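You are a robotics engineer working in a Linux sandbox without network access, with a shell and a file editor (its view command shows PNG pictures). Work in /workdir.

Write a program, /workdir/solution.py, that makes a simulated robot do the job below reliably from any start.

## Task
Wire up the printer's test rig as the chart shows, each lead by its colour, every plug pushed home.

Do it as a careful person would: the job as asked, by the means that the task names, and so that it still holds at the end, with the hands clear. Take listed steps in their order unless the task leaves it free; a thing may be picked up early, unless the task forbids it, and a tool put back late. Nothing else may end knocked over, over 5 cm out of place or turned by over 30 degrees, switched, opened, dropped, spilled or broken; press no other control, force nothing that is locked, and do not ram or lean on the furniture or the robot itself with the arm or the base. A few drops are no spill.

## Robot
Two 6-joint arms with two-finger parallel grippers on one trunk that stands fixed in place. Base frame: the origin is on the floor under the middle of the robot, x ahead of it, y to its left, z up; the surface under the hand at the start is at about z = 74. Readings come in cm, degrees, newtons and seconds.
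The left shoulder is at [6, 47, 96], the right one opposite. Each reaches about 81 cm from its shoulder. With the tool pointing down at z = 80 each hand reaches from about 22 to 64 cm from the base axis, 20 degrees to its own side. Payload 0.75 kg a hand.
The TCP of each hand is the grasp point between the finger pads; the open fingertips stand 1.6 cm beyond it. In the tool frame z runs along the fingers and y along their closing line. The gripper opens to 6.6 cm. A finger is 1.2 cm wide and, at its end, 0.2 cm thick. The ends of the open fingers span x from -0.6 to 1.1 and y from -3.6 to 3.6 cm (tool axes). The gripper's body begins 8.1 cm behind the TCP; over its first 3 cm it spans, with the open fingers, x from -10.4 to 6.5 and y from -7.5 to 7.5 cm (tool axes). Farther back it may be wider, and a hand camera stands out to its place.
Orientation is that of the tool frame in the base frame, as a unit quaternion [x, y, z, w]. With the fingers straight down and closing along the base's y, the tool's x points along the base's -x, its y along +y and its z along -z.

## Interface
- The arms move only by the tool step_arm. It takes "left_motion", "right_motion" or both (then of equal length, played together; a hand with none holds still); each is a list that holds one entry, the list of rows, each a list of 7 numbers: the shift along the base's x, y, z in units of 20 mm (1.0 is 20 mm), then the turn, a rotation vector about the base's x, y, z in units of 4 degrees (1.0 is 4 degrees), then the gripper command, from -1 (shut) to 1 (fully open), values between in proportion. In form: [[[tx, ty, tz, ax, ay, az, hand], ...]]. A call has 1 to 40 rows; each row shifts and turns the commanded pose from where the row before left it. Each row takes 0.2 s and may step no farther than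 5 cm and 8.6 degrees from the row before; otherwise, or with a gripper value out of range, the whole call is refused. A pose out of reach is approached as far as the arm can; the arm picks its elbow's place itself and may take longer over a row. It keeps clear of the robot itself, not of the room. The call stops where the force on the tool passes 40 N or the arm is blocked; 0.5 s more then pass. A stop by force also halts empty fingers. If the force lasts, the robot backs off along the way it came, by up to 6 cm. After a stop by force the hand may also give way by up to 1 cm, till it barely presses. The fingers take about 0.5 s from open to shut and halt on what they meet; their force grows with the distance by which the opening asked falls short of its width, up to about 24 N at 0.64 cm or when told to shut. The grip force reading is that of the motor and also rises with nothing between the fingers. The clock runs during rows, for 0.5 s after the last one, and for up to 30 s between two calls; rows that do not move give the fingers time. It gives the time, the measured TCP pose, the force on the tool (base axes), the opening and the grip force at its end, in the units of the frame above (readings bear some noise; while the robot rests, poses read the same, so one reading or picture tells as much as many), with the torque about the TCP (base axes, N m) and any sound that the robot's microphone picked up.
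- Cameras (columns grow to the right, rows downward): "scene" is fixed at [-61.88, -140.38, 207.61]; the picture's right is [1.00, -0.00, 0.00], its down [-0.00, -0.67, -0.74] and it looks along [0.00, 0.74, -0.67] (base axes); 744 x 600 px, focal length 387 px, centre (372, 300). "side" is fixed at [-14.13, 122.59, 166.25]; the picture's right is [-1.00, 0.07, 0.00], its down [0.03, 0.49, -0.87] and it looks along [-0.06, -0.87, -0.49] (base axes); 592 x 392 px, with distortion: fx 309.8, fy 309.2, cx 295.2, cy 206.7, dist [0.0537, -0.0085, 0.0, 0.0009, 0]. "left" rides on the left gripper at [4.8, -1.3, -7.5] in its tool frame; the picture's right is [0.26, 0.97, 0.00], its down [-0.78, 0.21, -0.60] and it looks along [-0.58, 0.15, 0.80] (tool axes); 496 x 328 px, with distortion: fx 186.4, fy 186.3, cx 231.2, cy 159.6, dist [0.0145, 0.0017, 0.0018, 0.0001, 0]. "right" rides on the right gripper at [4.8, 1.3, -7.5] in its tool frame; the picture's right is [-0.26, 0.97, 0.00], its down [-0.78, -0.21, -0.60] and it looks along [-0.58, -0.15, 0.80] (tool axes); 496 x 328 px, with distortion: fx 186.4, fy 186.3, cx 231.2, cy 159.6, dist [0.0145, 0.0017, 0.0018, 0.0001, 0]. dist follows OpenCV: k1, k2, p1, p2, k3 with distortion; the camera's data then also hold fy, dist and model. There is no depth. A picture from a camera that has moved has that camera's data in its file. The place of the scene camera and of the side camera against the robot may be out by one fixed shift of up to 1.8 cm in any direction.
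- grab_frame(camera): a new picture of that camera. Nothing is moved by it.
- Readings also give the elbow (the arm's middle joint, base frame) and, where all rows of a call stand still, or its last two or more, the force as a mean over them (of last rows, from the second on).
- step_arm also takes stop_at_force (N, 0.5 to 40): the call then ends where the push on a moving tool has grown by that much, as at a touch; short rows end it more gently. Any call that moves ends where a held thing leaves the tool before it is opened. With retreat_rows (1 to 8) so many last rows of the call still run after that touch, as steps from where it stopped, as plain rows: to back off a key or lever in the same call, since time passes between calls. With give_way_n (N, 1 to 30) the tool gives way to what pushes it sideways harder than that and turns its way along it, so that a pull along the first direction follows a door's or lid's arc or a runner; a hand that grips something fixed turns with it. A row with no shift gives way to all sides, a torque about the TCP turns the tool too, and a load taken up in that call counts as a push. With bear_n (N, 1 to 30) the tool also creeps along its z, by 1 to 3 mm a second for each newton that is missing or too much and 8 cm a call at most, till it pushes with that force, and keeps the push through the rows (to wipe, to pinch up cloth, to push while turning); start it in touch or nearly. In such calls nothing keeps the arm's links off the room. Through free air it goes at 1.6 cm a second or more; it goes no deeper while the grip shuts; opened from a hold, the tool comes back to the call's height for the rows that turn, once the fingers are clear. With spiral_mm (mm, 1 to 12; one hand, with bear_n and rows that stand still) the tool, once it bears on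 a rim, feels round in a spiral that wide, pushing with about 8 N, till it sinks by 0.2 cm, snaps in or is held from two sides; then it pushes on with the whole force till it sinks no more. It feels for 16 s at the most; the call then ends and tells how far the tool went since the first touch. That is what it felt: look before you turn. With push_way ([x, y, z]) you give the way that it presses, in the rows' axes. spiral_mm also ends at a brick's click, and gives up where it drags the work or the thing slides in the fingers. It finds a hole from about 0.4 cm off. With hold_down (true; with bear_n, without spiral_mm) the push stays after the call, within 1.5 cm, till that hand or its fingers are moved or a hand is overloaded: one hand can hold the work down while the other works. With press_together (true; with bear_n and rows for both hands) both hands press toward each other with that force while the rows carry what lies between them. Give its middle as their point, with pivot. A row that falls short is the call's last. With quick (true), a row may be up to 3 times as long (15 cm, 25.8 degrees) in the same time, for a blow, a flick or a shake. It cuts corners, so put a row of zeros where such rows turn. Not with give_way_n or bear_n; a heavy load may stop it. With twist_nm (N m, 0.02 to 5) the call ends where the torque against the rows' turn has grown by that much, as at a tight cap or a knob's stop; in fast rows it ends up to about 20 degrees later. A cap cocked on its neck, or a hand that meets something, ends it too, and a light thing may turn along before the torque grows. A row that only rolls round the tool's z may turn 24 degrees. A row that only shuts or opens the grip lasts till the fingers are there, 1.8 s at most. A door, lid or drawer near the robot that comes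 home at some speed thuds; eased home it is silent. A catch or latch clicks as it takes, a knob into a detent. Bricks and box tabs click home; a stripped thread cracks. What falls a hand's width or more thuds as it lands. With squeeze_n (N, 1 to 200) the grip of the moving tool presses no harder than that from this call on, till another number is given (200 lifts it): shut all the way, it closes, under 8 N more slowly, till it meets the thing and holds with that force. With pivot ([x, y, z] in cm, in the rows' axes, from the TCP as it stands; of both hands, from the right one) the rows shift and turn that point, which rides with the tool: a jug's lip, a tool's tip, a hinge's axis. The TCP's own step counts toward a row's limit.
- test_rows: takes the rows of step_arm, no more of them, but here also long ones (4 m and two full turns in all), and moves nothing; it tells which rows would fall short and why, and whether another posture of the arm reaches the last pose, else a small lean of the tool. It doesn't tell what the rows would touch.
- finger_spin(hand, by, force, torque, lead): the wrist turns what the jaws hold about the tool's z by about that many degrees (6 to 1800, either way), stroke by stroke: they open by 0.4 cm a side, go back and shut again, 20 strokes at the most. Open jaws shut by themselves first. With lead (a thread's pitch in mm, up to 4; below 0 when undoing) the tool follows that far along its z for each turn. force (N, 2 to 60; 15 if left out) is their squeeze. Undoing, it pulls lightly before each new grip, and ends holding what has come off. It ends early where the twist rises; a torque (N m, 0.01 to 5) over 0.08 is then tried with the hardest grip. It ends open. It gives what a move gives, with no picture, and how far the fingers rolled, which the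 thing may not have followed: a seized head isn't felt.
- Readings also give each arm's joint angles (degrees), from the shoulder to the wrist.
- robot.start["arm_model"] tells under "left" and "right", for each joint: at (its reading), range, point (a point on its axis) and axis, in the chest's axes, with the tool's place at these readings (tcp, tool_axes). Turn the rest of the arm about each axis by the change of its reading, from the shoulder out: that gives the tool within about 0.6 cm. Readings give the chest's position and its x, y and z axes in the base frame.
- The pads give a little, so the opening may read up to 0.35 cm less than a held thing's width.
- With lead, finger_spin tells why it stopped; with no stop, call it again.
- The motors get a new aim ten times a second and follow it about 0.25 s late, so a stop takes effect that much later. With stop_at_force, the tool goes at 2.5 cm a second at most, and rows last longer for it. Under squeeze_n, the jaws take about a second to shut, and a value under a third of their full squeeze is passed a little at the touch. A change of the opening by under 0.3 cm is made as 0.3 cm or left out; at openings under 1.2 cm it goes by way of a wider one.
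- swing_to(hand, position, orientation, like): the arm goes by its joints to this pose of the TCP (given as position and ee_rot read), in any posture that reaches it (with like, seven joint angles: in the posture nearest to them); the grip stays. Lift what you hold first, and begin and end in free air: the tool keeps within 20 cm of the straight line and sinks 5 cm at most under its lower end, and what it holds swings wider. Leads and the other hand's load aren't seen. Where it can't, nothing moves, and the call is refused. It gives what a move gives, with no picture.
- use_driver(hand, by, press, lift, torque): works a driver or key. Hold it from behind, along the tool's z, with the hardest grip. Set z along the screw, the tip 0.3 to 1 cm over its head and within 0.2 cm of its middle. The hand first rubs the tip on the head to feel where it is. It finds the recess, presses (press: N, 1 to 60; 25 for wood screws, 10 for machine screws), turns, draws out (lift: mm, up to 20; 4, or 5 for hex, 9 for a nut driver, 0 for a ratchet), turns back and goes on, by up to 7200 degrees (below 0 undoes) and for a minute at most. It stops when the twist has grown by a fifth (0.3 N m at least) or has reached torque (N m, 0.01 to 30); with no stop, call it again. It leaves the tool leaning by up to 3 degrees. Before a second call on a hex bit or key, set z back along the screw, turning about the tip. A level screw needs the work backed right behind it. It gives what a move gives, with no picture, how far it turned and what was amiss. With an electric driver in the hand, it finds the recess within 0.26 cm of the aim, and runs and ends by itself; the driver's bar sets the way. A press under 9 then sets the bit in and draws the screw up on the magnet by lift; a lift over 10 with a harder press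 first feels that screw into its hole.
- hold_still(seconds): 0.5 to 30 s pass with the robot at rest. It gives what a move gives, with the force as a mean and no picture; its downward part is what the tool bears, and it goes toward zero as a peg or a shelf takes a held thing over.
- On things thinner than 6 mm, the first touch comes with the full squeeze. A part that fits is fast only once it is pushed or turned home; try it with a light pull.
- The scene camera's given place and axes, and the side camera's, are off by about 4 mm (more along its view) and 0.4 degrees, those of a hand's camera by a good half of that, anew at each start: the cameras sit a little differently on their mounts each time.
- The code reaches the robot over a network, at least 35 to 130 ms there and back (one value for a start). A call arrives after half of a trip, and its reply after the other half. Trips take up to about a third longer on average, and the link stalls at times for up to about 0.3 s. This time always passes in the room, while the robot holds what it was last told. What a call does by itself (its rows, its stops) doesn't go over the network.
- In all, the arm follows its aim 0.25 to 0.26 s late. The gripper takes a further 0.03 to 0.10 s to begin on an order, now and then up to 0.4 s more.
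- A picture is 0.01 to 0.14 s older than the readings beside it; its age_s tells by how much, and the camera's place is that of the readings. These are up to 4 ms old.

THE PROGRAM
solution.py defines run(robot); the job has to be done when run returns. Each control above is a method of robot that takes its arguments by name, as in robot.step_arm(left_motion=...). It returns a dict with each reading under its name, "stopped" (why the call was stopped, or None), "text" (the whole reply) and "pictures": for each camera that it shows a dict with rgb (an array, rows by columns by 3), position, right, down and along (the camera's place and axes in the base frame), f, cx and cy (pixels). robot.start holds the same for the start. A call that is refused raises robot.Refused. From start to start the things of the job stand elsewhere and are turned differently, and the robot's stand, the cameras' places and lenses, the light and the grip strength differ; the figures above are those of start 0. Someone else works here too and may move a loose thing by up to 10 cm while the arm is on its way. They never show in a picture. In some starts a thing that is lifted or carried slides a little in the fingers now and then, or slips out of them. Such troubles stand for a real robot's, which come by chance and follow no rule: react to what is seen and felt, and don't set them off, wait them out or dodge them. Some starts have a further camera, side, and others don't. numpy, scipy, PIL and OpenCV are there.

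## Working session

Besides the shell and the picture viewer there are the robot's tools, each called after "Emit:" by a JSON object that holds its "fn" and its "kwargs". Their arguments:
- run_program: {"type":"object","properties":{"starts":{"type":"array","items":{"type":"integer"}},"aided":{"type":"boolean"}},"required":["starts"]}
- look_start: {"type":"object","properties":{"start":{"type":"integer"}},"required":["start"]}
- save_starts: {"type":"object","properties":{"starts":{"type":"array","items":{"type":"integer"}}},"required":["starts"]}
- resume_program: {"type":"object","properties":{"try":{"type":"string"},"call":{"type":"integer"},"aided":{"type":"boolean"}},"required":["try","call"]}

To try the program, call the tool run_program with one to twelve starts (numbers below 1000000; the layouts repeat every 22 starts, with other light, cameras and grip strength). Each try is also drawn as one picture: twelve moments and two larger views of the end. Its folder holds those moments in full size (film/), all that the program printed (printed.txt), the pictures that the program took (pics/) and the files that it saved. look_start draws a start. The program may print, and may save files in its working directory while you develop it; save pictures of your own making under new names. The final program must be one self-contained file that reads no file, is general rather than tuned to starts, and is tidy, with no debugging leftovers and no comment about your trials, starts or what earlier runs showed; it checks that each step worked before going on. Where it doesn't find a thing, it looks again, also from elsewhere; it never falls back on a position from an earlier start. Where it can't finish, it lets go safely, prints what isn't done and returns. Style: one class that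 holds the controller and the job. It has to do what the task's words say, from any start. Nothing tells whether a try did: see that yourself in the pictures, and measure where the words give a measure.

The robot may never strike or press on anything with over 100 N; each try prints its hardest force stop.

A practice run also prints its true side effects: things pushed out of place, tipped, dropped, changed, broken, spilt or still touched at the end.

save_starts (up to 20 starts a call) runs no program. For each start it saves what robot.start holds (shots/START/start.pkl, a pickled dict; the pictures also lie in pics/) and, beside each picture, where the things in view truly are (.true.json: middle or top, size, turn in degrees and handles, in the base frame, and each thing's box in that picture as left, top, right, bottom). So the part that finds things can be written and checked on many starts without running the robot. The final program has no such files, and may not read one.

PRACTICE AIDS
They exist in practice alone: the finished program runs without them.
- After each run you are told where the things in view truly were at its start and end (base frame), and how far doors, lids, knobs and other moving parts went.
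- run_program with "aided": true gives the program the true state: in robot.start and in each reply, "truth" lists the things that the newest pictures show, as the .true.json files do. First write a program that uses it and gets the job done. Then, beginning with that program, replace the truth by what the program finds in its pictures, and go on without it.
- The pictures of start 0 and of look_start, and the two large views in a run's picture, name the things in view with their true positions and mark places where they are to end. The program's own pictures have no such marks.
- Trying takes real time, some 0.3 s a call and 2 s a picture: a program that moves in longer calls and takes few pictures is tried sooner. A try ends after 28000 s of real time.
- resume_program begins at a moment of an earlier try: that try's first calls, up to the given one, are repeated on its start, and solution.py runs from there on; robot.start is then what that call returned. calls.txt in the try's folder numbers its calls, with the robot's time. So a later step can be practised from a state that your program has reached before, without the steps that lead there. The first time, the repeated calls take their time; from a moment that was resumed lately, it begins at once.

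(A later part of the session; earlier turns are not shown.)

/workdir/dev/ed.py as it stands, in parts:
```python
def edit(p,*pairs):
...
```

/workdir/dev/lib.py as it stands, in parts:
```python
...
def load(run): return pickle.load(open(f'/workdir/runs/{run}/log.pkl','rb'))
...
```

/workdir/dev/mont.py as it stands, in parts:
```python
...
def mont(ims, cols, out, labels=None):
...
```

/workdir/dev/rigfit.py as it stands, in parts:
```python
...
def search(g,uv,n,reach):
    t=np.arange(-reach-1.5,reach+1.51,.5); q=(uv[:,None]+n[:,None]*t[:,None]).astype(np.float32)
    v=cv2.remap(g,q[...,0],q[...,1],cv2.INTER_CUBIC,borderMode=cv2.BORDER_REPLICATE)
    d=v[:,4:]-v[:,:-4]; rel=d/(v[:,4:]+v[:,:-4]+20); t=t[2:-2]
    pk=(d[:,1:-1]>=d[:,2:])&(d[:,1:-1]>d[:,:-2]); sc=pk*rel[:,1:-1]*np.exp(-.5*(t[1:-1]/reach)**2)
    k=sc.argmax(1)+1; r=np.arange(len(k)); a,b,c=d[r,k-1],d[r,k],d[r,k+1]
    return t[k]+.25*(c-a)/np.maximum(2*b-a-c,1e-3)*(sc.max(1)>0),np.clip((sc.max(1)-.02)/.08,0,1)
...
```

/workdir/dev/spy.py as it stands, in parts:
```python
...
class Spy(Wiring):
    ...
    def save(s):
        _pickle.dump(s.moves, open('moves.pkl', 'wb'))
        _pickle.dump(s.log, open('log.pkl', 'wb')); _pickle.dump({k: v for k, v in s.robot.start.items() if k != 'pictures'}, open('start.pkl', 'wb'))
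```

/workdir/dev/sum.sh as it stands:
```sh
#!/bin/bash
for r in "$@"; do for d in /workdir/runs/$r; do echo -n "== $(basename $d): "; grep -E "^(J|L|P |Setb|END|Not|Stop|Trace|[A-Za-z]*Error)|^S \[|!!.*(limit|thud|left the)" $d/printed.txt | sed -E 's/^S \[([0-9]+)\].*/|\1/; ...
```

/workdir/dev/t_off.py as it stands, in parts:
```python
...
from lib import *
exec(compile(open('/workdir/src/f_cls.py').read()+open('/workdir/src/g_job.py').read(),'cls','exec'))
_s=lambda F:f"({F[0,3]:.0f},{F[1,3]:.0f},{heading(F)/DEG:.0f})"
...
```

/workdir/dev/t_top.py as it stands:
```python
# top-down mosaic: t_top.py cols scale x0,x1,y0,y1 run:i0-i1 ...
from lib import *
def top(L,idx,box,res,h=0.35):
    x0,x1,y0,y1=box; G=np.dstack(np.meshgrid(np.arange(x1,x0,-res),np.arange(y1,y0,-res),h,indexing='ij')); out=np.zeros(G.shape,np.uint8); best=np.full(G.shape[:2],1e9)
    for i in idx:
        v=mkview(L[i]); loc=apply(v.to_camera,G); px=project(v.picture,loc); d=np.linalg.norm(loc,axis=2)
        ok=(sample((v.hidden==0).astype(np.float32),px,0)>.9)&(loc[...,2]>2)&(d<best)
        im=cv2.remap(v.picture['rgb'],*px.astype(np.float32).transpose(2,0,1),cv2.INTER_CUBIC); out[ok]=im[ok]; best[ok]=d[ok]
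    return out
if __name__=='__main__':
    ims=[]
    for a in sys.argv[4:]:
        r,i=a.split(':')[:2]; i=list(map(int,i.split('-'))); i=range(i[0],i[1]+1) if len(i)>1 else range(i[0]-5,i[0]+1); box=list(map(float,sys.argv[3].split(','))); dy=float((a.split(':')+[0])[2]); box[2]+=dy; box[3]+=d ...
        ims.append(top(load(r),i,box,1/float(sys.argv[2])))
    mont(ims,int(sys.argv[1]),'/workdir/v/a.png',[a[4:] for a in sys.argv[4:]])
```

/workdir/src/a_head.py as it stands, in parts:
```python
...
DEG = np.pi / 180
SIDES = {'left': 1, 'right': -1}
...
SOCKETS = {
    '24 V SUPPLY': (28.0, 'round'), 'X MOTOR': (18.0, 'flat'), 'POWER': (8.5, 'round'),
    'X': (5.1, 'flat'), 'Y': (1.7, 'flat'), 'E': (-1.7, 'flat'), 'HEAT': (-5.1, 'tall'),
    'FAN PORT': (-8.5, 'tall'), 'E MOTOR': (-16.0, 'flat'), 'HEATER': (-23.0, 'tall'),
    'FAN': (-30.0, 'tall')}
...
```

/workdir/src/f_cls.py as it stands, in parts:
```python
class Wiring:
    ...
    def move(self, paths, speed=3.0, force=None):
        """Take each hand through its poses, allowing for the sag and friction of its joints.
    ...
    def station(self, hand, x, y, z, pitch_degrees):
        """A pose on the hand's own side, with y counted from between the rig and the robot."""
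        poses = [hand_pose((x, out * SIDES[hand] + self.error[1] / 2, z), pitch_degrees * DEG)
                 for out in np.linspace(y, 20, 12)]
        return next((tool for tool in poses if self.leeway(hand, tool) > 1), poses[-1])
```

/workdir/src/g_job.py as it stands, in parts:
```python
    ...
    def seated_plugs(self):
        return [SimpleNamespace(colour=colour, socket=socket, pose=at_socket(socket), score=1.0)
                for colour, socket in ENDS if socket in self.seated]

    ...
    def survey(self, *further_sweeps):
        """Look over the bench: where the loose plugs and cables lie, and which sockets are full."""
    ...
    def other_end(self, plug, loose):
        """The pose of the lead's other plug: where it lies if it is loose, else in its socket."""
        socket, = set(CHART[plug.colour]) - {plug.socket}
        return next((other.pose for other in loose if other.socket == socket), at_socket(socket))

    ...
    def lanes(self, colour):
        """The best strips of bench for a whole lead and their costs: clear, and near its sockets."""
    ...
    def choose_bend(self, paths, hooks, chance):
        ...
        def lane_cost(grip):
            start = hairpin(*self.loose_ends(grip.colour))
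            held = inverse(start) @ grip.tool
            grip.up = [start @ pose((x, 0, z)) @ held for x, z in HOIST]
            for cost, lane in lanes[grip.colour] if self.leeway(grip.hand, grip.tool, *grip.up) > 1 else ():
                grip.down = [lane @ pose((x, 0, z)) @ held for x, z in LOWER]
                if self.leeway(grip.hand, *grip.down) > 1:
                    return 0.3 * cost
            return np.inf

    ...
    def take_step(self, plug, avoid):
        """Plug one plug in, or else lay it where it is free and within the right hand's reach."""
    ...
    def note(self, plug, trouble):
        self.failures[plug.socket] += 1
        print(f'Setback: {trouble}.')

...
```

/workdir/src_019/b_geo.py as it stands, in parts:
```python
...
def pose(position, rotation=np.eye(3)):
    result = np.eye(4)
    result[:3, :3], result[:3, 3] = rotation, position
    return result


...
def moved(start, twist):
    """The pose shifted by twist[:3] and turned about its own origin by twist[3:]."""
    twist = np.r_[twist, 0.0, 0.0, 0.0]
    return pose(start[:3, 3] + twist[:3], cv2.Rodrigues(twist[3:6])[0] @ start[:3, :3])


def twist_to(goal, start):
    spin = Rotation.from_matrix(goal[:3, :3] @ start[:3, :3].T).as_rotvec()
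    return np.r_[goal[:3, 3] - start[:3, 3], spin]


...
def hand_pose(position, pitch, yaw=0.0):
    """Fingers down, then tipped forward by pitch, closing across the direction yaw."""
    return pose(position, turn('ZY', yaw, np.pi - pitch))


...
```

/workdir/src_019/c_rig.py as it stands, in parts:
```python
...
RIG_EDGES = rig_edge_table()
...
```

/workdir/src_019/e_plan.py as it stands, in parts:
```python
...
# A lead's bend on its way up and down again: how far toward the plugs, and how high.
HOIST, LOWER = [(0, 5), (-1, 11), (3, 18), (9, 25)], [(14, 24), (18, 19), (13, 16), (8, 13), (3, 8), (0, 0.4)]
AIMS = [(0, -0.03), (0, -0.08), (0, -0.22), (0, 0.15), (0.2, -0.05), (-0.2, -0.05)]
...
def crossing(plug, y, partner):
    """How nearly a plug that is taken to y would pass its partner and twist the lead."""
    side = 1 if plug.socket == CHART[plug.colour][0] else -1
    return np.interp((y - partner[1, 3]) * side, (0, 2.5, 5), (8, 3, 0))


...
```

Emit:
{"fn": "run_program", "kwargs": {"starts": [22,44,0,35,57,13,37,59,15,34,56,12], "aided": true}}

```text
start 22: the program ran to its end; ended at 97 s after 98 calls; force stops 0; side effects: none; picture: runs/021_start22/film.png
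truly, at the start (base frame, cm): black lead middle [37.4, 6.6, 74.3]; black plug middle [46.2, 14.7, 74.6], turned -59.0 degrees; black plug middle [48.7, 10.4, 74.6], turned -59.0 degrees; blue lead middle [38.7, 31.0, 74.3]; blue plug middle [49.7, 35.7, 74.6], turned -79.0 degrees; blue plug middle [50.6, 30.8, 74.6], turned -79.0 degrees; green lead middle [31.6, -5.3, 74.4]; green plug middle [42.9, -8.9, 74.6], turned -121.0 degrees; green plug middle [40.3, -13.4, 74.6], turned -121.0 degrees; red lead middle [36.8, -30.5, 74.3]; red plug middle [48.1, -26.2, 74.6], turned -81.0 degrees; red plug middle [48.8, -31.1, 74.6], turned -81.0 degrees; yellow lead middle [34.6, -7.1, 74.4]; yellow plug middle [43.2, 1.2, 74.6], turned -60.0 degrees; yellow plug middle [46.0, -3.0, 74.6], turned -58.0 degrees; thumb nut middle [41.5, 47.0, 74.5], turned -90.0 degrees
truly, at the end (base frame, cm): black lead middle [37.4, 6.6, 74.3]; black plug middle [46.2, 14.7, 74.6], turned -59.0 degrees; black plug middle [48.7, 10.4, 74.6], turned -59.0 degrees; blue lead middle [38.7, 31.0, 74.3]; blue plug middle [49.7, 35.7, 74.6], turned -79.0 degrees; blue plug middle [50.6, 30.8, 74.6], turned -79.0 degrees; green lead middle [36.2, -18.0, 74.4]; green plug middle [46.4, -12.9, 74.6], turned -73.0 degrees; green plug middle [48.4, -17.6, 74.6], turned -80.0 degrees; red lead middle [36.8, -30.5, 74.3]; red plug middle [48.1, -26.2, 74.6], turned -81.0 degrees; red plug middle [48.8, -31.1, 74.6], turned -81.0 degrees; yellow lead middle [38.1, -12.1, 74.3]; yellow plug middle [42.5, -1.2, 74.6], turned -33.0 degrees; yellow plug middle [44.9, -2.5, 74.6], turned -25.0 degrees; thumb nut middle [41.5, 47.0, 74.5], turned -90.0 degrees

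start 44: the program ran to its end; ended at 92 s after 92 calls; force stops 0; side effects: none; picture: runs/021_start44/film.png
truly, at the start (base frame, cm): black lead middle [37.4, 6.6, 74.3]; black plug middle [46.2, 14.7, 74.6], turned -59.0 degrees; black plug middle [48.7, 10.4, 74.6], turned -59.0 degrees; blue lead middle [38.7, 31.0, 74.3]; blue plug middle [49.7, 35.7, 74.6], turned -79.0 degrees; blue plug middle [50.6, 30.8, 74.6], turned -79.0 degrees; green lead middle [31.6, -5.3, 74.4]; green plug middle [42.9, -8.9, 74.6], turned -121.0 degrees; green plug middle [40.3, -13.4, 74.6], turned -121.0 degrees; red lead middle [36.8, -30.5, 74.3]; red plug middle [48.1, -26.2, 74.6], turned -81.0 degrees; red plug middle [48.8, -31.1, 74.6], turned -81.0 degrees; yellow lead middle [34.6, -7.1, 74.4]; yellow plug middle [43.2, 1.2, 74.6], turned -60.0 degrees; yellow plug middle [46.0, -3.0, 74.6], turned -58.0 degrees; thumb nut middle [41.5, 47.0, 74.5], turned -90.0 degrees
truly, at the end (base frame, cm): black lead middle [37.4, 6.6, 74.3]; black plug middle [46.2, 14.7, 74.6], turned -59.0 degrees; black plug middle [48.7, 10.4, 74.6], turned -59.0 degrees; blue lead middle [38.7, 31.0, 74.3]; blue plug middle [49.7, 35.7, 74.6], turned -79.0 degrees; blue plug middle [50.6, 30.8, 74.6], turned -79.0 degrees; green lead middle [36.1, -17.3, 74.3]; green plug middle [46.6, -14.1, 74.6], turned -86.0 degrees; green plug middle [48.3, -15.9, 74.6], turned -76.0 degrees; red lead middle [36.8, -30.5, 74.3]; red plug middle [48.1, -26.2, 74.6], turned -81.0 degrees; red plug middle [48.8, -31.1, 74.6], turned -81.0 degrees; yellow lead middle [36.1, -9.6, 75.9]; yellow plug middle [43.8, -0.5, 74.8], turned -131.0 degrees; yellow plug middle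 [46.2, -4.2, 74.8], turned -21.0 degrees; thumb nut middle [41.5, 47.0, 74.5], turned -90.0 degrees

start 0: the program ran to its end; ended at 86 s after 95 calls; force stops 0; side effects: none; picture: runs/021_start0/film.png
truly, at the start (base frame, cm): black lead middle [37.4, 6.6, 74.3]; black plug middle [46.2, 14.7, 74.6], turned -59.0 degrees; black plug middle [48.7, 10.4, 74.6], turned -59.0 degrees; blue lead middle [38.7, 31.0, 74.3]; blue plug middle [49.7, 35.7, 74.6], turned -79.0 degrees; blue plug middle [50.6, 30.8, 74.6], turned -79.0 degrees; green lead middle [31.6, -5.3, 74.4]; green plug middle [42.9, -8.9, 74.6], turned -121.0 degrees; green plug middle [40.3, -13.4, 74.6], turned -121.0 degrees; red lead middle [36.8, -30.5, 74.3]; red plug middle [48.1, -26.2, 74.6], turned -81.0 degrees; red plug middle [48.8, -31.1, 74.6], turned -81.0 degrees; yellow lead middle [34.6, -7.1, 74.4]; yellow plug middle [43.2, 1.2, 74.6], turned -60.0 degrees; yellow plug middle [46.0, -3.0, 74.6], turned -58.0 degrees; thumb nut middle [41.5, 47.0, 74.5], turned -90.0 degrees
truly, at the end (base frame, cm): black lead middle [37.4, 6.6, 74.3]; black plug middle [46.2, 14.7, 74.6], turned -59.0 degrees; black plug middle [48.7, 10.4, 74.6], turned -59.0 degrees; blue lead middle [38.7, 31.0, 74.3]; blue plug middle [49.7, 35.7, 74.6], turned -79.0 degrees; blue plug middle [50.6, 30.8, 74.6], turned -79.0 degrees; green lead middle [36.6, -18.5, 74.3]; green plug middle [47.4, -15.0, 74.6], turned -73.0 degrees; green plug middle [48.7, -17.5, 74.6], turned -81.0 degrees; red lead middle [36.8, -30.5, 74.3]; red plug middle [48.1, -26.2, 74.6], turned -81.0 degrees; red plug middle [48.8, -31.1, 74.6], turned -81.0 degrees; yellow lead middle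 [38.3, -10.7, 74.4]; yellow plug middle [44.6, -1.1, 74.6], turned 159.0 degrees; yellow plug middle [47.1, -3.6, 74.8], turned 116.0 degrees; thumb nut middle [41.5, 47.0, 74.5], turned -90.0 degrees

start 35: the program ran to its end; ended at 94 s after 98 calls; force stops 0; side effects: none; picture: runs/021_start35/film.png
truly, at the start (base frame, cm): black lead middle [27.1, 7.8, 74.4]; black plug middle [38.0, 13.4, 74.6], turned -74.0 degrees; black plug middle [38.7, 8.3, 74.6], turned -72.0 degrees; blue lead middle [36.5, 32.6, 74.3]; blue plug middle [48.4, 33.1, 74.6], turned -100.0 degrees; blue plug middle [47.6, 28.1, 74.6], turned -100.0 degrees; green lead middle [32.3, 0.0, 74.5]; green plug middle [43.2, -5.2, 74.6], turned -129.0 degrees; green plug middle [39.8, -9.0, 74.6], turned -126.0 degrees; red lead middle [34.7, -22.5, 74.3]; red plug middle [46.5, -25.0, 74.6], turned -114.0 degrees; red plug middle [44.5, -29.6, 74.6], turned -114.0 degrees; yellow lead middle [35.9, 0.2, 74.4]; yellow plug middle [46.2, 6.4, 74.6], turned -72.0 degrees; yellow plug middle [47.9, 1.8, 74.6], turned -70.0 degrees; star nut middle [45.5, -46.5, 74.6], turned -70.0 degrees
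truly, at the end (base frame, cm): black lead middle [31.2, 2.3, 76.2]; black plug middle [35.5, 13.3, 74.8], turned -80.0 degrees; black plug middle [39.8, 9.8, 74.9], turned 41.0 degrees; blue lead middle [36.5, 32.6, 74.3]; blue plug middle [48.4, 33.1, 74.6], turned -100.0 degrees; blue plug middle [47.6, 28.1, 74.6], turned -100.0 degrees; green lead middle [34.2, -10.3, 74.3]; green plug middle [45.3, -9.4, 74.6], turned -98.0 degrees; green plug middle [46.1, -13.4, 74.6], turned -98.0 degrees; red lead middle [34.7, -22.5, 74.3]; red plug middle [46.5, -25.0, 74.6], turned -114.0 degrees; red plug middle [44.5, -29.6, 74.6], turned -114.0 degrees; yellow lead middle [35.8, 0.6, 74.3]; yellow plug middle [46.2, 6.4, 74.6], turned -73.0 degrees; yellow plug middle [47.8, 1.8, 74.6], turned -73.0 degrees; thumb nut middle [41.5, 47.0, 74.5], turned -90.0 degrees

start 57: the program ran to its end; ended at 91 s after 92 calls; force stops 0; side effects: none; picture: runs/021_start57/film.png
truly, at the start (base frame, cm): black lead middle [27.1, 7.8, 74.4]; black plug middle [38.0, 13.4, 74.6], turned -74.0 degrees; black plug middle [38.7, 8.3, 74.6], turned -72.0 degrees; blue lead middle [36.5, 32.6, 74.3]; blue plug middle [48.4, 33.1, 74.6], turned -100.0 degrees; blue plug middle [47.6, 28.1, 74.6], turned -100.0 degrees; green lead middle [32.3, 0.0, 74.5]; green plug middle [43.2, -5.2, 74.6], turned -129.0 degrees; green plug middle [39.8, -9.0, 74.6], turned -126.0 degrees; red lead middle [34.7, -22.5, 74.3]; red plug middle [46.5, -25.0, 74.6], turned -114.0 degrees; red plug middle [44.5, -29.6, 74.6], turned -114.0 degrees; yellow lead middle [35.9, 0.2, 74.4]; yellow plug middle [46.2, 6.4, 74.6], turned -72.0 degrees; yellow plug middle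 [47.9, 1.8, 74.6], turned -70.0 degrees; star nut middle [45.5, -46.5, 74.6], turned -70.0 degrees
truly, at the end (base frame, cm): black lead middle [30.6, 2.3, 74.5]; black plug middle [38.0, 13.4, 74.6], turned -42.0 degrees; black plug middle [40.9, 6.1, 74.8], turned -47.0 degrees; blue lead middle [36.5, 32.6, 74.3]; blue plug middle [48.4, 33.1, 74.6], turned -100.0 degrees; blue plug middle [47.6, 28.1, 74.6], turned -100.0 degrees; green lead middle [34.1, -10.3, 74.3]; green plug middle [45.2, -9.8, 74.6], turned -101.0 degrees; green plug middle [46.1, -13.4, 74.6], turned -98.0 degrees; red lead middle [34.7, -22.5, 74.3]; red plug middle [46.5, -25.0, 74.6], turned -114.0 degrees; red plug middle [44.5, -29.6, 74.6], turned -114.0 degrees; yellow lead middle [35.7, 0.7, 74.3]; yellow plug middle [46.2, 6.4, 74.6], turned -73.0 degrees; yellow plug middle [47.8, 1.8, 74.6], turned -75.0 degrees; thumb nut middle [41.5, 47.0, 74.5], turned -90.0 degrees

start 13: the program ran to its end; ended at 92 s after 95 calls; force stops 0; side effects: none; picture: runs/021_start13/film.png
truly, at the start (base frame, cm): black lead middle [27.1, 7.8, 74.4]; black plug middle [38.0, 13.4, 74.6], turned -74.0 degrees; black plug middle [38.7, 8.3, 74.6], turned -72.0 degrees; blue lead middle [36.5, 32.6, 74.3]; blue plug middle [48.4, 33.1, 74.6], turned -100.0 degrees; blue plug middle [47.6, 28.1, 74.6], turned -100.0 degrees; green lead middle [32.3, 0.0, 74.5]; green plug middle [43.2, -5.3, 74.6], turned -129.0 degrees; green plug middle [39.8, -9.1, 74.6], turned -126.0 degrees; red lead middle [34.7, -22.6, 74.3]; red plug middle [46.5, -25.0, 74.6], turned -114.0 degrees; red plug middle [44.5, -29.6, 74.6], turned -114.0 degrees; yellow lead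 middle [35.9, 0.2, 74.4]; yellow plug middle [46.2, 6.4, 74.6], turned -72.0 degrees; yellow plug middle [47.9, 1.8, 74.6], turned -70.0 degrees; star nut middle [45.5, -46.5, 74.6], turned -70.0 degrees
truly, at the end (base frame, cm): black lead middle [31.8, -0.4, 74.4]; black plug middle [36.5, 11.3, 74.6], turned -34.0 degrees; black plug middle [41.3, 6.3, 74.9], turned -36.0 degrees; blue lead middle [36.5, 32.6, 74.3]; blue plug middle [48.4, 33.1, 74.6], turned -100.0 degrees; blue plug middle [47.6, 28.1, 74.6], turned -100.0 degrees; green lead middle [34.2, -10.7, 74.3]; green plug middle [45.5, -10.1, 74.6], turned -98.0 degrees; green plug middle [46.0, -13.6, 74.6], turned -97.0 degrees; red lead middle [34.7, -22.6, 74.3]; red plug middle [46.5, -25.0, 74.6], turned -114.0 degrees; red plug middle [44.5, -29.6, 74.6], turned -114.0 degrees; yellow lead middle [35.9, 0.2, 74.3]; yellow plug middle [46.2, 6.4, 74.6], turned -73.0 degrees; yellow plug middle [47.9, 1.8, 74.6], turned -74.0 degrees; thumb nut middle [41.5, 47.0, 74.5], turned -90.0 degrees

start 37: the program ran to its end; ended at 100 s after 98 calls; force stops 0; side effects: none; picture: runs/021_start37/film.png
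truly, at the start (base frame, cm): black lead middle [32.6, 22.3, 74.4]; black plug middle [43.9, 26.2, 74.6], turned -81.0 degrees; black plug middle [44.5, 21.2, 74.6], turned -84.0 degrees; blue lead middle [34.1, 29.5, 74.3]; blue plug middle [44.0, 36.1, 74.6], turned -68.0 degrees; blue plug middle [45.8, 31.4, 74.6], turned -68.0 degrees; green lead middle [33.3, 2.5, 74.3]; green plug middle [44.9, -0.3, 74.6], turned -116.0 degrees; green plug middle [42.7, -4.8, 74.6], turned -116.0 degrees; red lead middle [38.1, -11.8, 74.3]; red plug middle [50.1, -12.5, 74.6], turned -105.0 degrees; red plug middle [48.8, -17.3, 74.6], turned -105.0 degrees; yellow lead middle [31.6, 16.5, 74.4]; yellow plug middle [44.0, 13.3, 74.6], turned -111.0 degrees; yellow plug middle [40.3, 9.4, 74.6], turned -110.0 degrees; thumb nut middle [41.5, 52.0, 74.5], turned -90.0 degrees
truly, at the end (base frame, cm): black lead middle [34.2, 26.3, 74.6]; black plug middle [46.1, 28.8, 74.6], turned -89.0 degrees; black plug middle [45.5, 25.2, 74.6], turned -80.0 degrees; blue lead middle [33.4, 29.9, 74.3]; blue plug middle [43.4, 35.9, 74.6], turned -70.0 degrees; blue plug middle [45.5, 31.2, 74.6], turned -71.0 degrees; green lead middle [33.3, 2.5, 74.3]; green plug middle [44.9, -0.3, 74.6], turned -116.0 degrees; green plug middle [42.7, -4.8, 74.6], turned -116.0 degrees; red lead middle [38.1, -11.8, 74.3]; red plug middle [50.1, -12.5, 74.6], turned -105.0 degrees; red plug middle [48.8, -17.3, 74.6], turned -105.0 degrees; yellow lead middle [31.4, 19.6, 74.3]; yellow plug middle [43.0, 17.7, 74.6], turned -120.0 degrees; yellow plug middle [39.8, 9.5, 74.6], turned -129.0 degrees; thumb nut middle [41.5, 52.0, 74.5], turned -90.0 degrees

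start 59: the program ran to its end; ended at 86 s after 92 calls; force stops 0; side effects: none; picture: runs/021_start59/film.png
truly, at the start (base frame, cm): black lead middle [32.6, 22.3, 74.4]; black plug middle [43.9, 26.2, 74.6], turned -81.0 degrees; black plug middle [44.5, 21.2, 74.6], turned -84.0 degrees; blue lead middle [34.1, 29.5, 74.3]; blue plug middle [44.0, 36.1, 74.6], turned -68.0 degrees; blue plug middle [45.8, 31.4, 74.6], turned -68.0 degrees; green lead middle [33.3, 2.5, 74.3]; green plug middle [44.9, -0.3, 74.6], turned -116.0 degrees; green plug middle [42.7, -4.8, 74.6], turned -116.0 degrees; red lead middle [38.1, -11.8, 74.3]; red plug middle [50.1, -12.5, 74.6], turned -105.0 degrees; red plug middle [48.8, -17.3, 74.6], turned -105.0 degrees; yellow lead middle [31.6, 16.5, 74.4]; yellow plug middle [44.0, 13.3, 74.6], turned -111.0 degrees; yellow plug middle [40.3, 9.4, 74.6], turned -110.0 degrees; thumb nut middle [41.5, 52.0, 74.5], turned -90.0 degrees
truly, at the end (base frame, cm): black lead middle [34.4, 29.7, 74.6]; black plug middle [46.5, 29.3, 74.7], turned -95.0 degrees; black plug middle [45.3, 27.8, 74.6], turned -95.0 degrees; blue lead middle [33.8, 29.6, 74.3]; blue plug middle [43.6, 35.9, 74.6], turned -71.0 degrees; blue plug middle [45.7, 31.7, 74.6], turned -66.0 degrees; green lead middle [33.3, 2.5, 74.3]; green plug middle [44.9, -0.3, 74.6], turned -116.0 degrees; green plug middle [42.7, -4.8, 74.6], turned -116.0 degrees; red lead middle [38.1, -11.8, 74.3]; red plug middle [50.1, -12.5, 74.6], turned -105.0 degrees; red plug middle [48.8, -17.3, 74.6], turned -105.0 degrees; yellow lead middle [37.7, 21.5, 76.2]; yellow plug middle [44.3, 11.7, 74.9], turned 125.0 degrees; yellow plug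 middle [38.9, 9.8, 74.8], turned -107.0 degrees; thumb nut middle [41.5, 52.0, 74.5], turned -90.0 degrees

start 15: the program ran to its end; ended at 88 s after 95 calls; force stops 0; side effects: none; picture: runs/021_start15/film.png
truly, at the start (base frame, cm): black lead middle [32.6, 22.3, 74.4]; black plug middle [43.9, 26.2, 74.6], turned -81.0 degrees; black plug middle [44.5, 21.2, 74.6], turned -84.0 degrees; blue lead middle [34.1, 29.5, 74.3]; blue plug middle [44.0, 36.1, 74.6], turned -68.0 degrees; blue plug middle [45.8, 31.4, 74.6], turned -68.0 degrees; green lead middle [33.3, 2.5, 74.3]; green plug middle [44.9, -0.3, 74.6], turned -116.0 degrees; green plug middle [42.7, -4.8, 74.6], turned -116.0 degrees; red lead middle [38.1, -11.8, 74.3]; red plug middle [50.1, -12.5, 74.6], turned -105.0 degrees; red plug middle [48.8, -17.3, 74.6], turned -105.0 degrees; yellow lead middle [31.6, 16.5, 74.4]; yellow plug middle [44.0, 13.3, 74.6], turned -111.0 degrees; yellow plug middle [40.3, 9.4, 74.6], turned -110.0 degrees; star nut middle [45.5, -41.5, 74.6], turned -70.0 degrees
truly, at the end (base frame, cm): black lead middle [34.4, 26.7, 74.6]; black plug middle [46.3, 28.9, 74.6], turned -87.0 degrees; black plug middle [45.4, 26.7, 74.6], turned -75.0 degrees; blue lead middle [33.5, 30.0, 74.3]; blue plug middle [43.5, 35.9, 74.6], turned -73.0 degrees; blue plug middle [45.6, 31.3, 74.6], turned -70.0 degrees; green lead middle [33.3, 2.5, 74.3]; green plug middle [44.9, -0.3, 74.6], turned -116.0 degrees; green plug middle [42.7, -4.8, 74.6], turned -116.0 degrees; red lead middle [38.1, -11.8, 74.3]; red plug middle [50.1, -12.5, 74.6], turned -105.0 degrees; red plug middle [48.8, -17.3, 74.6], turned -105.0 degrees; yellow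 lead middle [34.5, 21.0, 74.4]; yellow plug middle [44.6, 15.1, 74.6], turned -141.0 degrees; yellow plug middle [40.2, 9.5, 74.6], turned -141.0 degrees; thumb nut middle [41.5, 52.0, 74.5], turned -90.0 degrees

start 34: the program ran to its end; ended at 92 s after 100 calls; force stops 0; side effects: none; picture: runs/021_start34/film.png
truly, at the start (base frame, cm): black lead middle [34.0, -4.0, 74.3]; black plug middle [40.9, 6.0, 74.6], turned -45.0 degrees; black plug middle [44.0, 2.0, 74.6], turned -49.0 degrees; blue lead middle [32.0, 15.7, 74.3]; blue plug middle [43.3, 19.3, 74.6], turned -84.0 degrees; blue plug middle [43.8, 14.3, 74.6], turned -84.0 degrees; green lead middle [29.8, -19.1, 74.3]; green plug middle [41.8, -18.4, 74.6], turned -98.0 degrees; green plug middle [40.8, -23.2, 74.6], turned -99.0 degrees; red lead middle [29.1, -24.8, 74.4]; red plug middle [40.5, -27.8, 74.6], turned -117.0 degrees; red plug middle [38.8, -32.3, 74.6], turned -117.0 degrees; yellow lead middle [30.5, -0.4, 74.4]; yellow plug middle [41.9, -3.5, 74.6], turned -114.0 degrees; yellow plug middle [40.5, -7.2, 74.6], turned -116.0 degrees; wiring chart middle [70.5, -8.0, 87.3], turned -83.0 degrees
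truly, at the end (base frame, cm): black lead middle [34.0, -4.0, 74.3]; black plug middle [40.9, 6.0, 74.6], turned -45.0 degrees; black plug middle [44.0, 2.0, 74.6], turned -48.0 degrees; blue lead middle [32.0, 15.7, 74.3]; blue plug middle [43.3, 19.3, 74.6], turned -84.0 degrees; blue plug middle [43.8, 14.3, 74.6], turned -84.0 degrees; green lead middle [29.8, -19.1, 74.3]; green plug middle [41.8, -18.4, 74.6], turned -98.0 degrees; green plug middle [40.8, -23.2, 74.6], turned -99.0 degrees; red lead middle [29.1, -24.8, 74.4]; red plug middle [40.5, -27.8, 74.6], turned -117.0 degrees; red plug middle [38.8, -32.3, 74.6], turned -117.0 degrees; yellow lead middle [30.4, -0.6, 74.4]; yellow plug middle [41.8, -3.5, 74.6], turned -114.0 degrees; yellow plug middle [40.5, -7.1, 74.6], turned -115.0 degrees; thumb nut middle [36.5, 42.0, 74.5], turned -90.0 degrees

start 56: the program ran to its end; ended at 86 s after 92 calls; force stops 0; side effects: none; picture: runs/021_start56/film.png
truly, at the start (base frame, cm): black lead middle [34.0, -4.0, 74.3]; black plug middle [40.9, 6.0, 74.6], turned -45.0 degrees; black plug middle [44.0, 2.0, 74.6], turned -49.0 degrees; blue lead middle [32.0, 15.7, 74.3]; blue plug middle [43.3, 19.3, 74.6], turned -84.0 degrees; blue plug middle [43.8, 14.3, 74.6], turned -84.0 degrees; green lead middle [29.8, -19.1, 74.3]; green plug middle [41.8, -18.4, 74.6], turned -98.0 degrees; green plug middle [40.8, -23.2, 74.6], turned -99.0 degrees; red lead middle [29.1, -24.8, 74.4]; red plug middle [40.5, -27.8, 74.6], turned -117.0 degrees; red plug middle [38.8, -32.3, 74.6], turned -117.0 degrees; yellow lead middle [30.5, -0.4, 74.4]; yellow plug middle [41.9, -3.5, 74.6], turned -114.0 degrees; yellow plug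 middle [40.5, -7.2, 74.6], turned -116.0 degrees; thumb nut middle [36.5, 42.0, 74.5], turned -90.0 degrees
truly, at the end (base frame, cm): black lead middle [34.0, -4.0, 74.3]; black plug middle [40.9, 6.0, 74.6], turned -45.0 degrees; black plug middle [44.0, 2.1, 74.6], turned -48.0 degrees; blue lead middle [32.0, 15.7, 74.3]; blue plug middle [43.3, 19.3, 74.6], turned -84.0 degrees; blue plug middle [43.8, 14.3, 74.6], turned -84.0 degrees; green lead middle [29.8, -19.1, 74.3]; green plug middle [41.8, -18.4, 74.6], turned -98.0 degrees; green plug middle [40.8, -23.2, 74.6], turned -99.0 degrees; red lead middle [29.1, -24.8, 74.4]; red plug middle [40.5, -27.8, 74.6], turned -117.0 degrees; red plug middle [38.8, -32.3, 74.6], turned -117.0 degrees; yellow lead middle [30.6, -0.5, 74.4]; yellow plug middle [41.9, -3.6, 74.6], turned -114.0 degrees; yellow plug middle [40.7, -7.2, 74.6], turned -115.0 degrees; thumb nut middle [36.5, 42.0, 74.5], turned -90.0 degrees

start 12: the program ran to its end; ended at 752 s after 579 calls; force stops 0; side effects: none; picture: runs/021_start12/film.png
truly, at the start (base frame, cm): black lead middle [34.0, -4.0, 74.3]; black plug middle [40.9, 6.0, 74.6], turned -45.0 degrees; black plug middle [44.0, 2.0, 74.6], turned -49.0 degrees; blue lead middle [32.0, 15.7, 74.3]; blue plug middle [43.3, 19.3, 74.6], turned -84.0 degrees; blue plug middle [43.8, 14.3, 74.6], turned -84.0 degrees; green lead middle [29.8, -19.1, 74.3]; green plug middle [41.8, -18.4, 74.6], turned -98.0 degrees; green plug middle [40.8, -23.2, 74.6], turned -99.0 degrees; red lead middle [29.1, -24.8, 74.4]; red plug middle [40.5, -27.8, 74.6], turned -117.0 degrees; red plug middle [38.8, -32.3, 74.6], turned -117.0 degrees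; yellow lead middle [30.5, -0.4, 74.4]; yellow plug middle [41.9, -3.5, 74.6], turned -114.0 degrees; yellow plug middle [40.5, -7.2, 74.6], turned -116.0 degrees; thumb nut middle [36.5, 42.0, 74.5], turned -90.0 degrees
truly, at the end (base frame, cm): black lead middle [38.3, 15.0, 76.3]; black plug middle [47.3, 25.0, 77.4], turned 91.0 degrees; black plug middle [47.3, 5.5, 77.4], turned 90.0 degrees; blue lead middle [36.1, 9.5, 75.7]; blue plug middle [47.3, 15.0, 77.4], turned -90.0 degrees; blue plug middle [47.2, 2.1, 77.4], turned -91.0 degrees; green lead middle [36.1, -12.0, 75.8]; green plug middle [47.3, -4.7, 77.4], turned -90.0 degrees; green plug middle [47.3, -19.0, 77.4], turned -90.0 degrees; red lead middle [36.5, -17.0, 75.7]; red plug middle [47.5, -8.1, 77.4], turned -90.0 degrees; red plug middle [47.5, -26.0, 77.4], turned -90.0 degrees; yellow lead middle [37.1, -22.3, 76.2]; yellow plug middle [47.5, -33.0, 77.4], turned 90.0 degrees; yellow plug middle [47.5, -11.5, 77.4], turned 90.0 degrees; hot end fan middle [48.0, 43.5, 74.5], turned -105.0 degrees
```

```bash
cd /workdir/dev; ./sum.sh '021_start34' '021_start56' '021_start12'; grep -A8 -m1 HOIST ../runs/021_start34/printed.txt | cut -c1-200; cat > t_last.py <<'E'
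from t_top import *
ims=[];names=[]
for a in sys.argv[4:]:
    r,dy=(a.split(':')+[0])[:2]; L=load(r); box=list(map(float,sys.argv[3].split(','))); box[2]+=float(dy); box[3]+=float(dy)
    idx=[]
    for i in range(len(L)-1,-1,-1):
        if L[i]['tag']=='survey': idx.append(i)
        elif idx: break
    ims.append(top(L,idx[:12],box,1/float(sys.argv[2]))); names.append(r[4:])
mont(ims,int(sys.argv[1]),'/workdir/v/a.png',names)
E
python3 t_last.py 3 12 -31,1,-24,20 021_start22:-3 021_start44:-3 021_start0:-3 021_start35 021_start57 021_start13 021_start37:12 021_start59:12 021_start15:12
```

```text
== 021_start34: |15 X red/gre30 gre/red19 bla/yel7 yel/bla12 yel/bla31 yel/bla34 HOIST yellow r (-25,6,-123) lane (-7,-8,-9) |41 
== 021_start56: |15 X red/gre30 gre/red19 bla/yel7 yel/bla12 yel/bla31 yel/bla34 HOIST yellow r (-25,6,-114) lane (-7,-8,9) |39 
== 021_start12: |15 X red/gre30 gre/red19 bla/yel7 yel/bla12 yel/bla31 yel/bla34 HOIST yellow r (-25,6,-122) lane (-7,-8,9) LEFT ✗ a move was stopped |33 X red/gre30 gre/red19 |39 yel(-9,-3,166)>FANPORT aside r25 len2 h0.57 w0.14 drag(-10,10,46) |47 gre(-7,-15,-8)>E r25 IN13 |57 gre(-6,-21,-28)>EMOTOR r25 IN13 |67 red(-5,-24,-54)>HEAT r25 IN13 |77 red(-10,-27,-60)>HEATER r25 IN13 |87 yel(-7,4,36)>FAN r20 IN17 |97 yel(-12,3,87)>FANPORT r25 IN13 |107 bla(-6,8,54)>24VSUPPLY r25 len5 h0.12 w0.32 drag(-6,11,45) |115 blu(-5,17,5)>X l25 IN13 |125 blu(-5,22,30)>XMOTOR l25 IN13 |135 bla(-8,12,60)>24VSUPPLY l-10 len4 h0.24 w0.32 drag(-8,15,46) |143 bla(-7,14,29)>POWER l25 len3 h0.24 w0.32 drag(-6,11,15) |151 bla(-7,13,45)>24VSUPPLY l25 h0.12 ✗ fingers came down on something. |159 bla(-7,13,48)>24VSUPPLY l20 IN13 |169 bla(-5,12,-69)>POWER l25 IN13 |179 
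P HOIST yellow r (-25,6,-123) lane (-7,-8,-9)
     [16] hover r rig 0.87 57 [-0.06 -0.03  0.01  0.11  0.06  0.04]
         settle FNone err [ 0.12 -0.32 -0.8 ] [-0.7  0.4  0.2] f [0.8, 1.6, 3.1] g 2.42 
         settle FNone err [-0.05 -0.32 -0.7 ] [-0.9  0.   0.1] f [2.6, 6.7, -4.2] g 2.42 
         settle FNone err [0.01 0.3  0.19] [ 0.5  0.1 -0. ] f [-0.9, -0.2, -3.7] g 2.42 
      !! ["right hand out of reach, approached as far as the arm can: row 4 (row 4: the arm would meet the robot's body; short by 0.5 cm and 0.0 degrees)"]
         lift_out F0.0 err [-0.03  0.05  0.74] [ 0.6 -0.1 -0. ] f [-0.8, -2.9, 5.3] g 2.42 
       gap 0.0 0.0
         lift_out FNone err [-0.06 -0.41 -1.17] [-1.4  0.1  0.1] f [-0.5, 1.0, -3.8] g 0.0 
```

View /workdir/v/a.png

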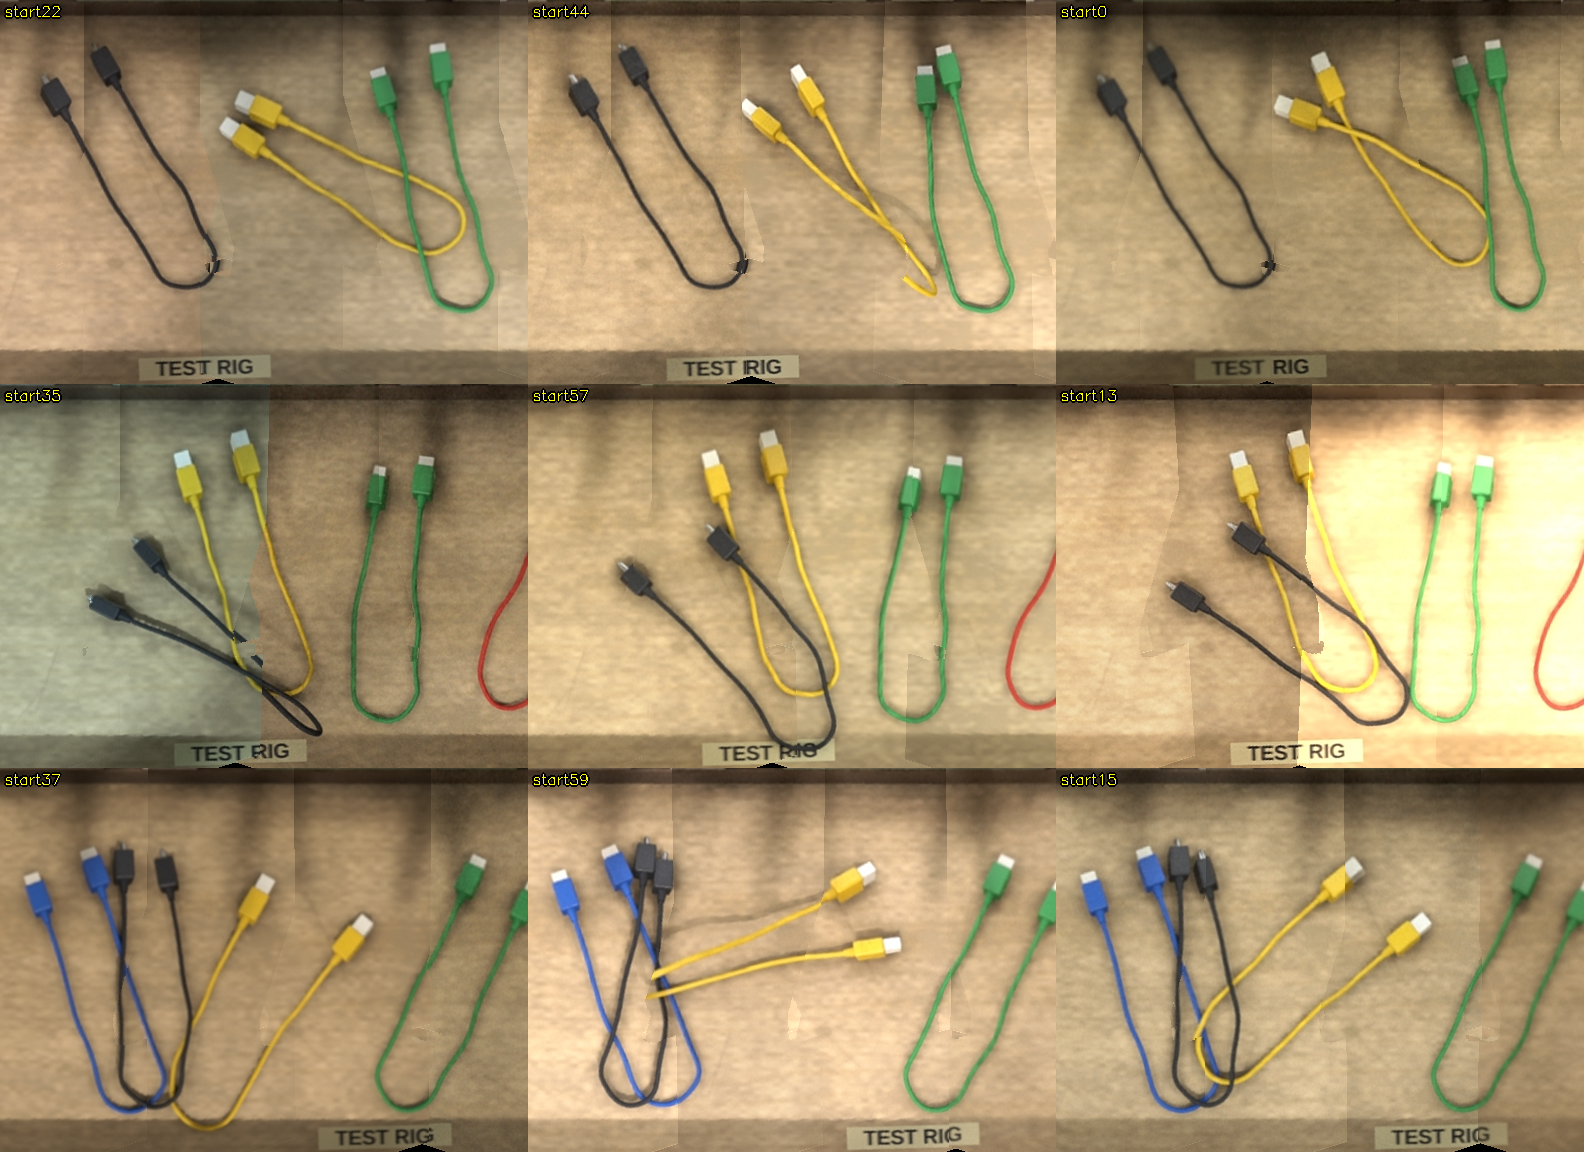

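```bash
cd /workdir/dev; python3 - <<'E'
from ed import edit
edit('src/e_plan.py',
(("HOIST, LOWER =","AIMS ="),"""HOIST = [(0, 5), (-1, 11), (3, 18), (9, 25), (10, 20), (18, 18), (13, 27)]
LOWER = [(14, 24), (18, 19), (13, 16), (8, 13), (3, 8), (0, 0.4)]
"""))
edit('src/g_job.py',
("""            for cost, lane in lanes[grip.colour] if""","""            # A lead that is held off its middle hangs turned and to one side.
            askew = np.arctan(held[0, 0] / held[1, 0])
            squared = np.array([0, -8 * np.sin(askew), 0, 0, 0, askew])
            down = [moved(held, squared * min(z / 19, 1) + (x, 0, z, 0, 0, 0)) for x, z in LOWER]
            for cost, lane in lanes[grip.colour] if"""),
("[lane @ pose((x, 0, z)) @ held for x, z in LOWER]","[lane @ tool for tool in down]"))
E
cat > e14.py <<'E'
import os, re
_N = int(os.getcwd().split('start')[-1])
class Ex(Spy):
    def untangle(s):
        if _N != 12: return
        for hand in SIDES:
            other, = set(SIDES) - {hand}
            s.move({other: [s.station(other, -17, 33, 15, 5)], hand: [s.station(hand, -17, 5, 12, 5)]})
            for y in (-10, -5, 0, 5, 10, 16, 24):
                out = []
                for yaw in (-140, -115, -90, -60, 0, 60, 90, 115, 140):
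                    tw = twist_to(hand_pose((29, y * SIDES[hand], 76), 0, yaw * DEG), s.arms[hand].aim)
                    rows = [[*(tw[:3] / 2), *(tw[3:] / (4 * DEG)), 0]] + [[-.25, 0, 0, 0, 0, 0, 0]] * 26
                    t = s.robot.test_rows(**{hand + '_motion': [[list(map(float, r)) for r in rows]]})['text']
                    if y == 0 and yaw == 0: print('Q', t[:600])
                    m = re.search(r'rows? (\d+)', t); out.append(f"{29 - (int(m[1]) - 1) / 2}{'b' if 'body' in t else ''}" if m else '-')
                print('Q', hand, y, *out)
    def wire_up(s):
        if _N == 12: return
        for c in ('green', 'red') if _N % 2 else ('black', 'blue'):
            for _ in range(2):
                s.survey(); p = min((p for p in s.plugs if p.colour == c), key=lambda p: abs(p.pose[1, 3] - SOCKETS[p.socket][0]) + crossing(p, SOCKETS[p.socket][0], s.other_end(p, s.plugs)) * 3)
                try: s.take_step(p, None)
                except RuntimeError as e: s.note(p, e)
                if p.socket in s.seated: break
        for p in s.seated_plugs():
            s.survey()
            try: s.take_step(p, RIG_EDGES[:, :3] - (7.5, 0, 0))
            except RuntimeError as e: s.note(p, e)
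        s.survey()
def run(robot):
    w = Ex(robot)
    try: w.run()
    finally: w.save(); print(' ' * 2500)
E
./mk.sh e14
```

```text
(no output)
```

Emit:
{"fn": "run_program", "kwargs": {"starts": [12,3,2], "aided": true}}

```text
start 12: the program ran to its end; ended at 28 s after 143 calls; force stops 0; side effects: none; picture: runs/022_start12/film.png
truly, at the start (base frame, cm): black lead middle [34.0, -4.0, 74.3]; black plug middle [40.9, 6.0, 74.6], turned -45.0 degrees; black plug middle [44.0, 2.0, 74.6], turned -49.0 degrees; blue lead middle [32.0, 15.7, 74.3]; blue plug middle [43.3, 19.3, 74.6], turned -84.0 degrees; blue plug middle [43.8, 14.3, 74.6], turned -84.0 degrees; green lead middle [29.8, -19.1, 74.3]; green plug middle [41.8, -18.4, 74.6], turned -98.0 degrees; green plug middle [40.8, -23.2, 74.6], turned -99.0 degrees; red lead middle [29.1, -24.8, 74.4]; red plug middle [40.5, -27.8, 74.6], turned -117.0 degrees; red plug middle [38.8, -32.3, 74.6], turned -117.0 degrees; yellow lead middle [30.5, -0.4, 74.4]; yellow plug middle [41.9, -3.5, 74.6], turned -114.0 degrees; yellow plug middle [40.5, -7.2, 74.6], turned -116.0 degrees; thumb nut middle [36.5, 42.0, 74.5], turned -90.0 degrees
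truly, at the end (base frame, cm): black lead middle [34.0, -4.0, 74.3]; black plug middle [40.9, 6.0, 74.6], turned -45.0 degrees; black plug middle [44.0, 2.0, 74.6], turned -49.0 degrees; blue lead middle [32.0, 15.7, 74.3]; blue plug middle [43.3, 19.3, 74.6], turned -84.0 degrees; blue plug middle [43.8, 14.3, 74.6], turned -84.0 degrees; green lead middle [29.8, -19.1, 74.3]; green plug middle [41.8, -18.4, 74.6], turned -98.0 degrees; green plug middle [40.8, -23.2, 74.6], turned -99.0 degrees; red lead middle [29.1, -24.8, 74.4]; red plug middle [40.5, -27.8, 74.6], turned -117.0 degrees; red plug middle [38.8, -32.3, 74.6], turned -117.0 degrees; yellow lead middle [30.5, -0.4, 74.4]; yellow plug middle [41.9, -3.5, 74.6], turned -114.0 degrees; yellow plug middle [40.5, -7.2, 74.6], turned -116.0 degrees; thumb nut middle [36.5, 42.0, 74.5], turned -90.0 degrees

start 3: the program ran to its end; ended at 206 s after 157 calls; force stops 0; side effects: none; picture: runs/022_start3/film.png
truly, at the start (base frame, cm): black lead middle [38.3, 22.7, 74.3]; black plug middle [50.2, 24.1, 74.6], turned -95.0 degrees; black plug middle [49.7, 19.1, 74.6], turned -96.0 degrees; blue lead middle [30.9, 30.8, 74.3]; blue plug middle [42.6, 32.7, 74.6], turned -93.0 degrees; blue plug middle [42.4, 27.7, 74.6], turned -93.0 degrees; green lead middle [28.8, 3.5, 74.3]; green plug middle [40.3, 6.5, 74.6], turned -88.0 degrees; green plug middle [40.5, 1.5, 74.6], turned -88.0 degrees; red lead middle [31.2, -23.8, 74.3]; red plug middle [40.9, -16.6, 74.6], turned -66.0 degrees; red plug middle [43.0, -21.2, 74.6], turned -66.0 degrees; yellow lead middle [35.6, 6.0, 74.5]; yellow plug middle [45.0, 13.3, 74.6], turned -65.0 degrees; yellow plug middle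 [47.1, 8.8, 74.6], turned -65.0 degrees; thumb nut middle [41.5, 52.0, 74.5], turned -90.0 degrees
truly, at the end (base frame, cm): black lead middle [38.3, 22.7, 74.3]; black plug middle [50.2, 24.1, 74.6], turned -95.0 degrees; black plug middle [49.7, 19.1, 74.6], turned -96.0 degrees; blue lead middle [30.9, 30.8, 74.3]; blue plug middle [42.6, 32.7, 74.6], turned -93.0 degrees; blue plug middle [42.4, 27.7, 74.6], turned -93.0 degrees; green lead middle [34.1, 3.8, 74.4]; green plug middle [41.0, 16.0, 74.6], turned -45.0 degrees; green plug middle [47.4, -1.9, 74.6], turned -102.0 degrees; red lead middle [34.3, -9.2, 74.3]; red plug middle [43.9, 3.2, 74.6], turned -51.0 degrees; red plug middle [44.2, -21.3, 74.6], turned -127.0 degrees; yellow lead middle [33.2, 4.0, 74.3]; yellow plug middle [40.7, 12.4, 74.6], turned -59.0 degrees; yellow plug middle [45.5, 8.1, 74.6], turned -65.0 degrees; thumb nut middle [41.5, 52.0, 74.5], turned -90.0 degrees

start 2: the program ran to its end; ended at 230 s after 164 calls; force stops 0; side effects: none; picture: runs/022_start2/film.png
truly, at the start (base frame, cm): black lead middle [28.9, 22.6, 74.3]; black plug middle [40.8, 23.0, 74.6], turned -100.0 degrees; black plug middle [39.9, 18.1, 74.6], turned -100.0 degrees; blue lead middle [29.9, 32.5, 74.3]; blue plug middle [40.4, 38.0, 74.6], turned -75.0 degrees; blue plug middle [41.8, 33.2, 74.6], turned -75.0 degrees; green lead middle [27.2, -1.8, 74.3]; green plug middle [38.9, -2.3, 74.6], turned -104.0 degrees; green plug middle [37.8, -7.4, 74.6], turned -107.0 degrees; red lead middle [29.9, -11.4, 74.3]; red plug middle [41.4, -15.2, 74.6], turned -120.0 degrees; red plug middle [38.9, -19.5, 74.6], turned -120.0 degrees; yellow lead middle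 [29.3, 2.3, 74.4]; yellow plug middle [39.5, 8.6, 74.6], turned -71.0 degrees; yellow plug middle [41.3, 4.0, 74.6], turned -70.0 degrees; thumb nut middle [36.5, 52.0, 74.5], turned -90.0 degrees
truly, at the end (base frame, cm): black lead middle [26.8, 18.4, 74.3]; black plug middle [38.7, 22.4, 74.6], turned -80.0 degrees; black plug middle [37.8, 18.4, 74.6], turned -72.0 degrees; blue lead middle [28.0, 22.5, 74.5]; blue plug middle [37.6, 30.1, 74.6], turned -58.0 degrees; blue plug middle [37.9, 27.3, 74.6], turned -47.0 degrees; green lead middle [27.2, -1.8, 74.3]; green plug middle [38.9, -2.3, 74.6], turned -104.0 degrees; green plug middle [37.8, -7.4, 74.6], turned -107.0 degrees; red lead middle [29.9, -11.4, 74.3]; red plug middle [41.4, -15.2, 74.6], turned -120.0 degrees; red plug middle [38.9, -19.5, 74.6], turned -120.0 degrees; yellow lead middle [29.3, 2.3, 74.4]; yellow plug middle [39.5, 8.6, 74.6], turned -71.0 degrees; yellow plug middle [41.3, 4.0, 74.6], turned -70.0 degrees; thumb nut middle [36.5, 52.0, 74.5], turned -90.0 degrees
```

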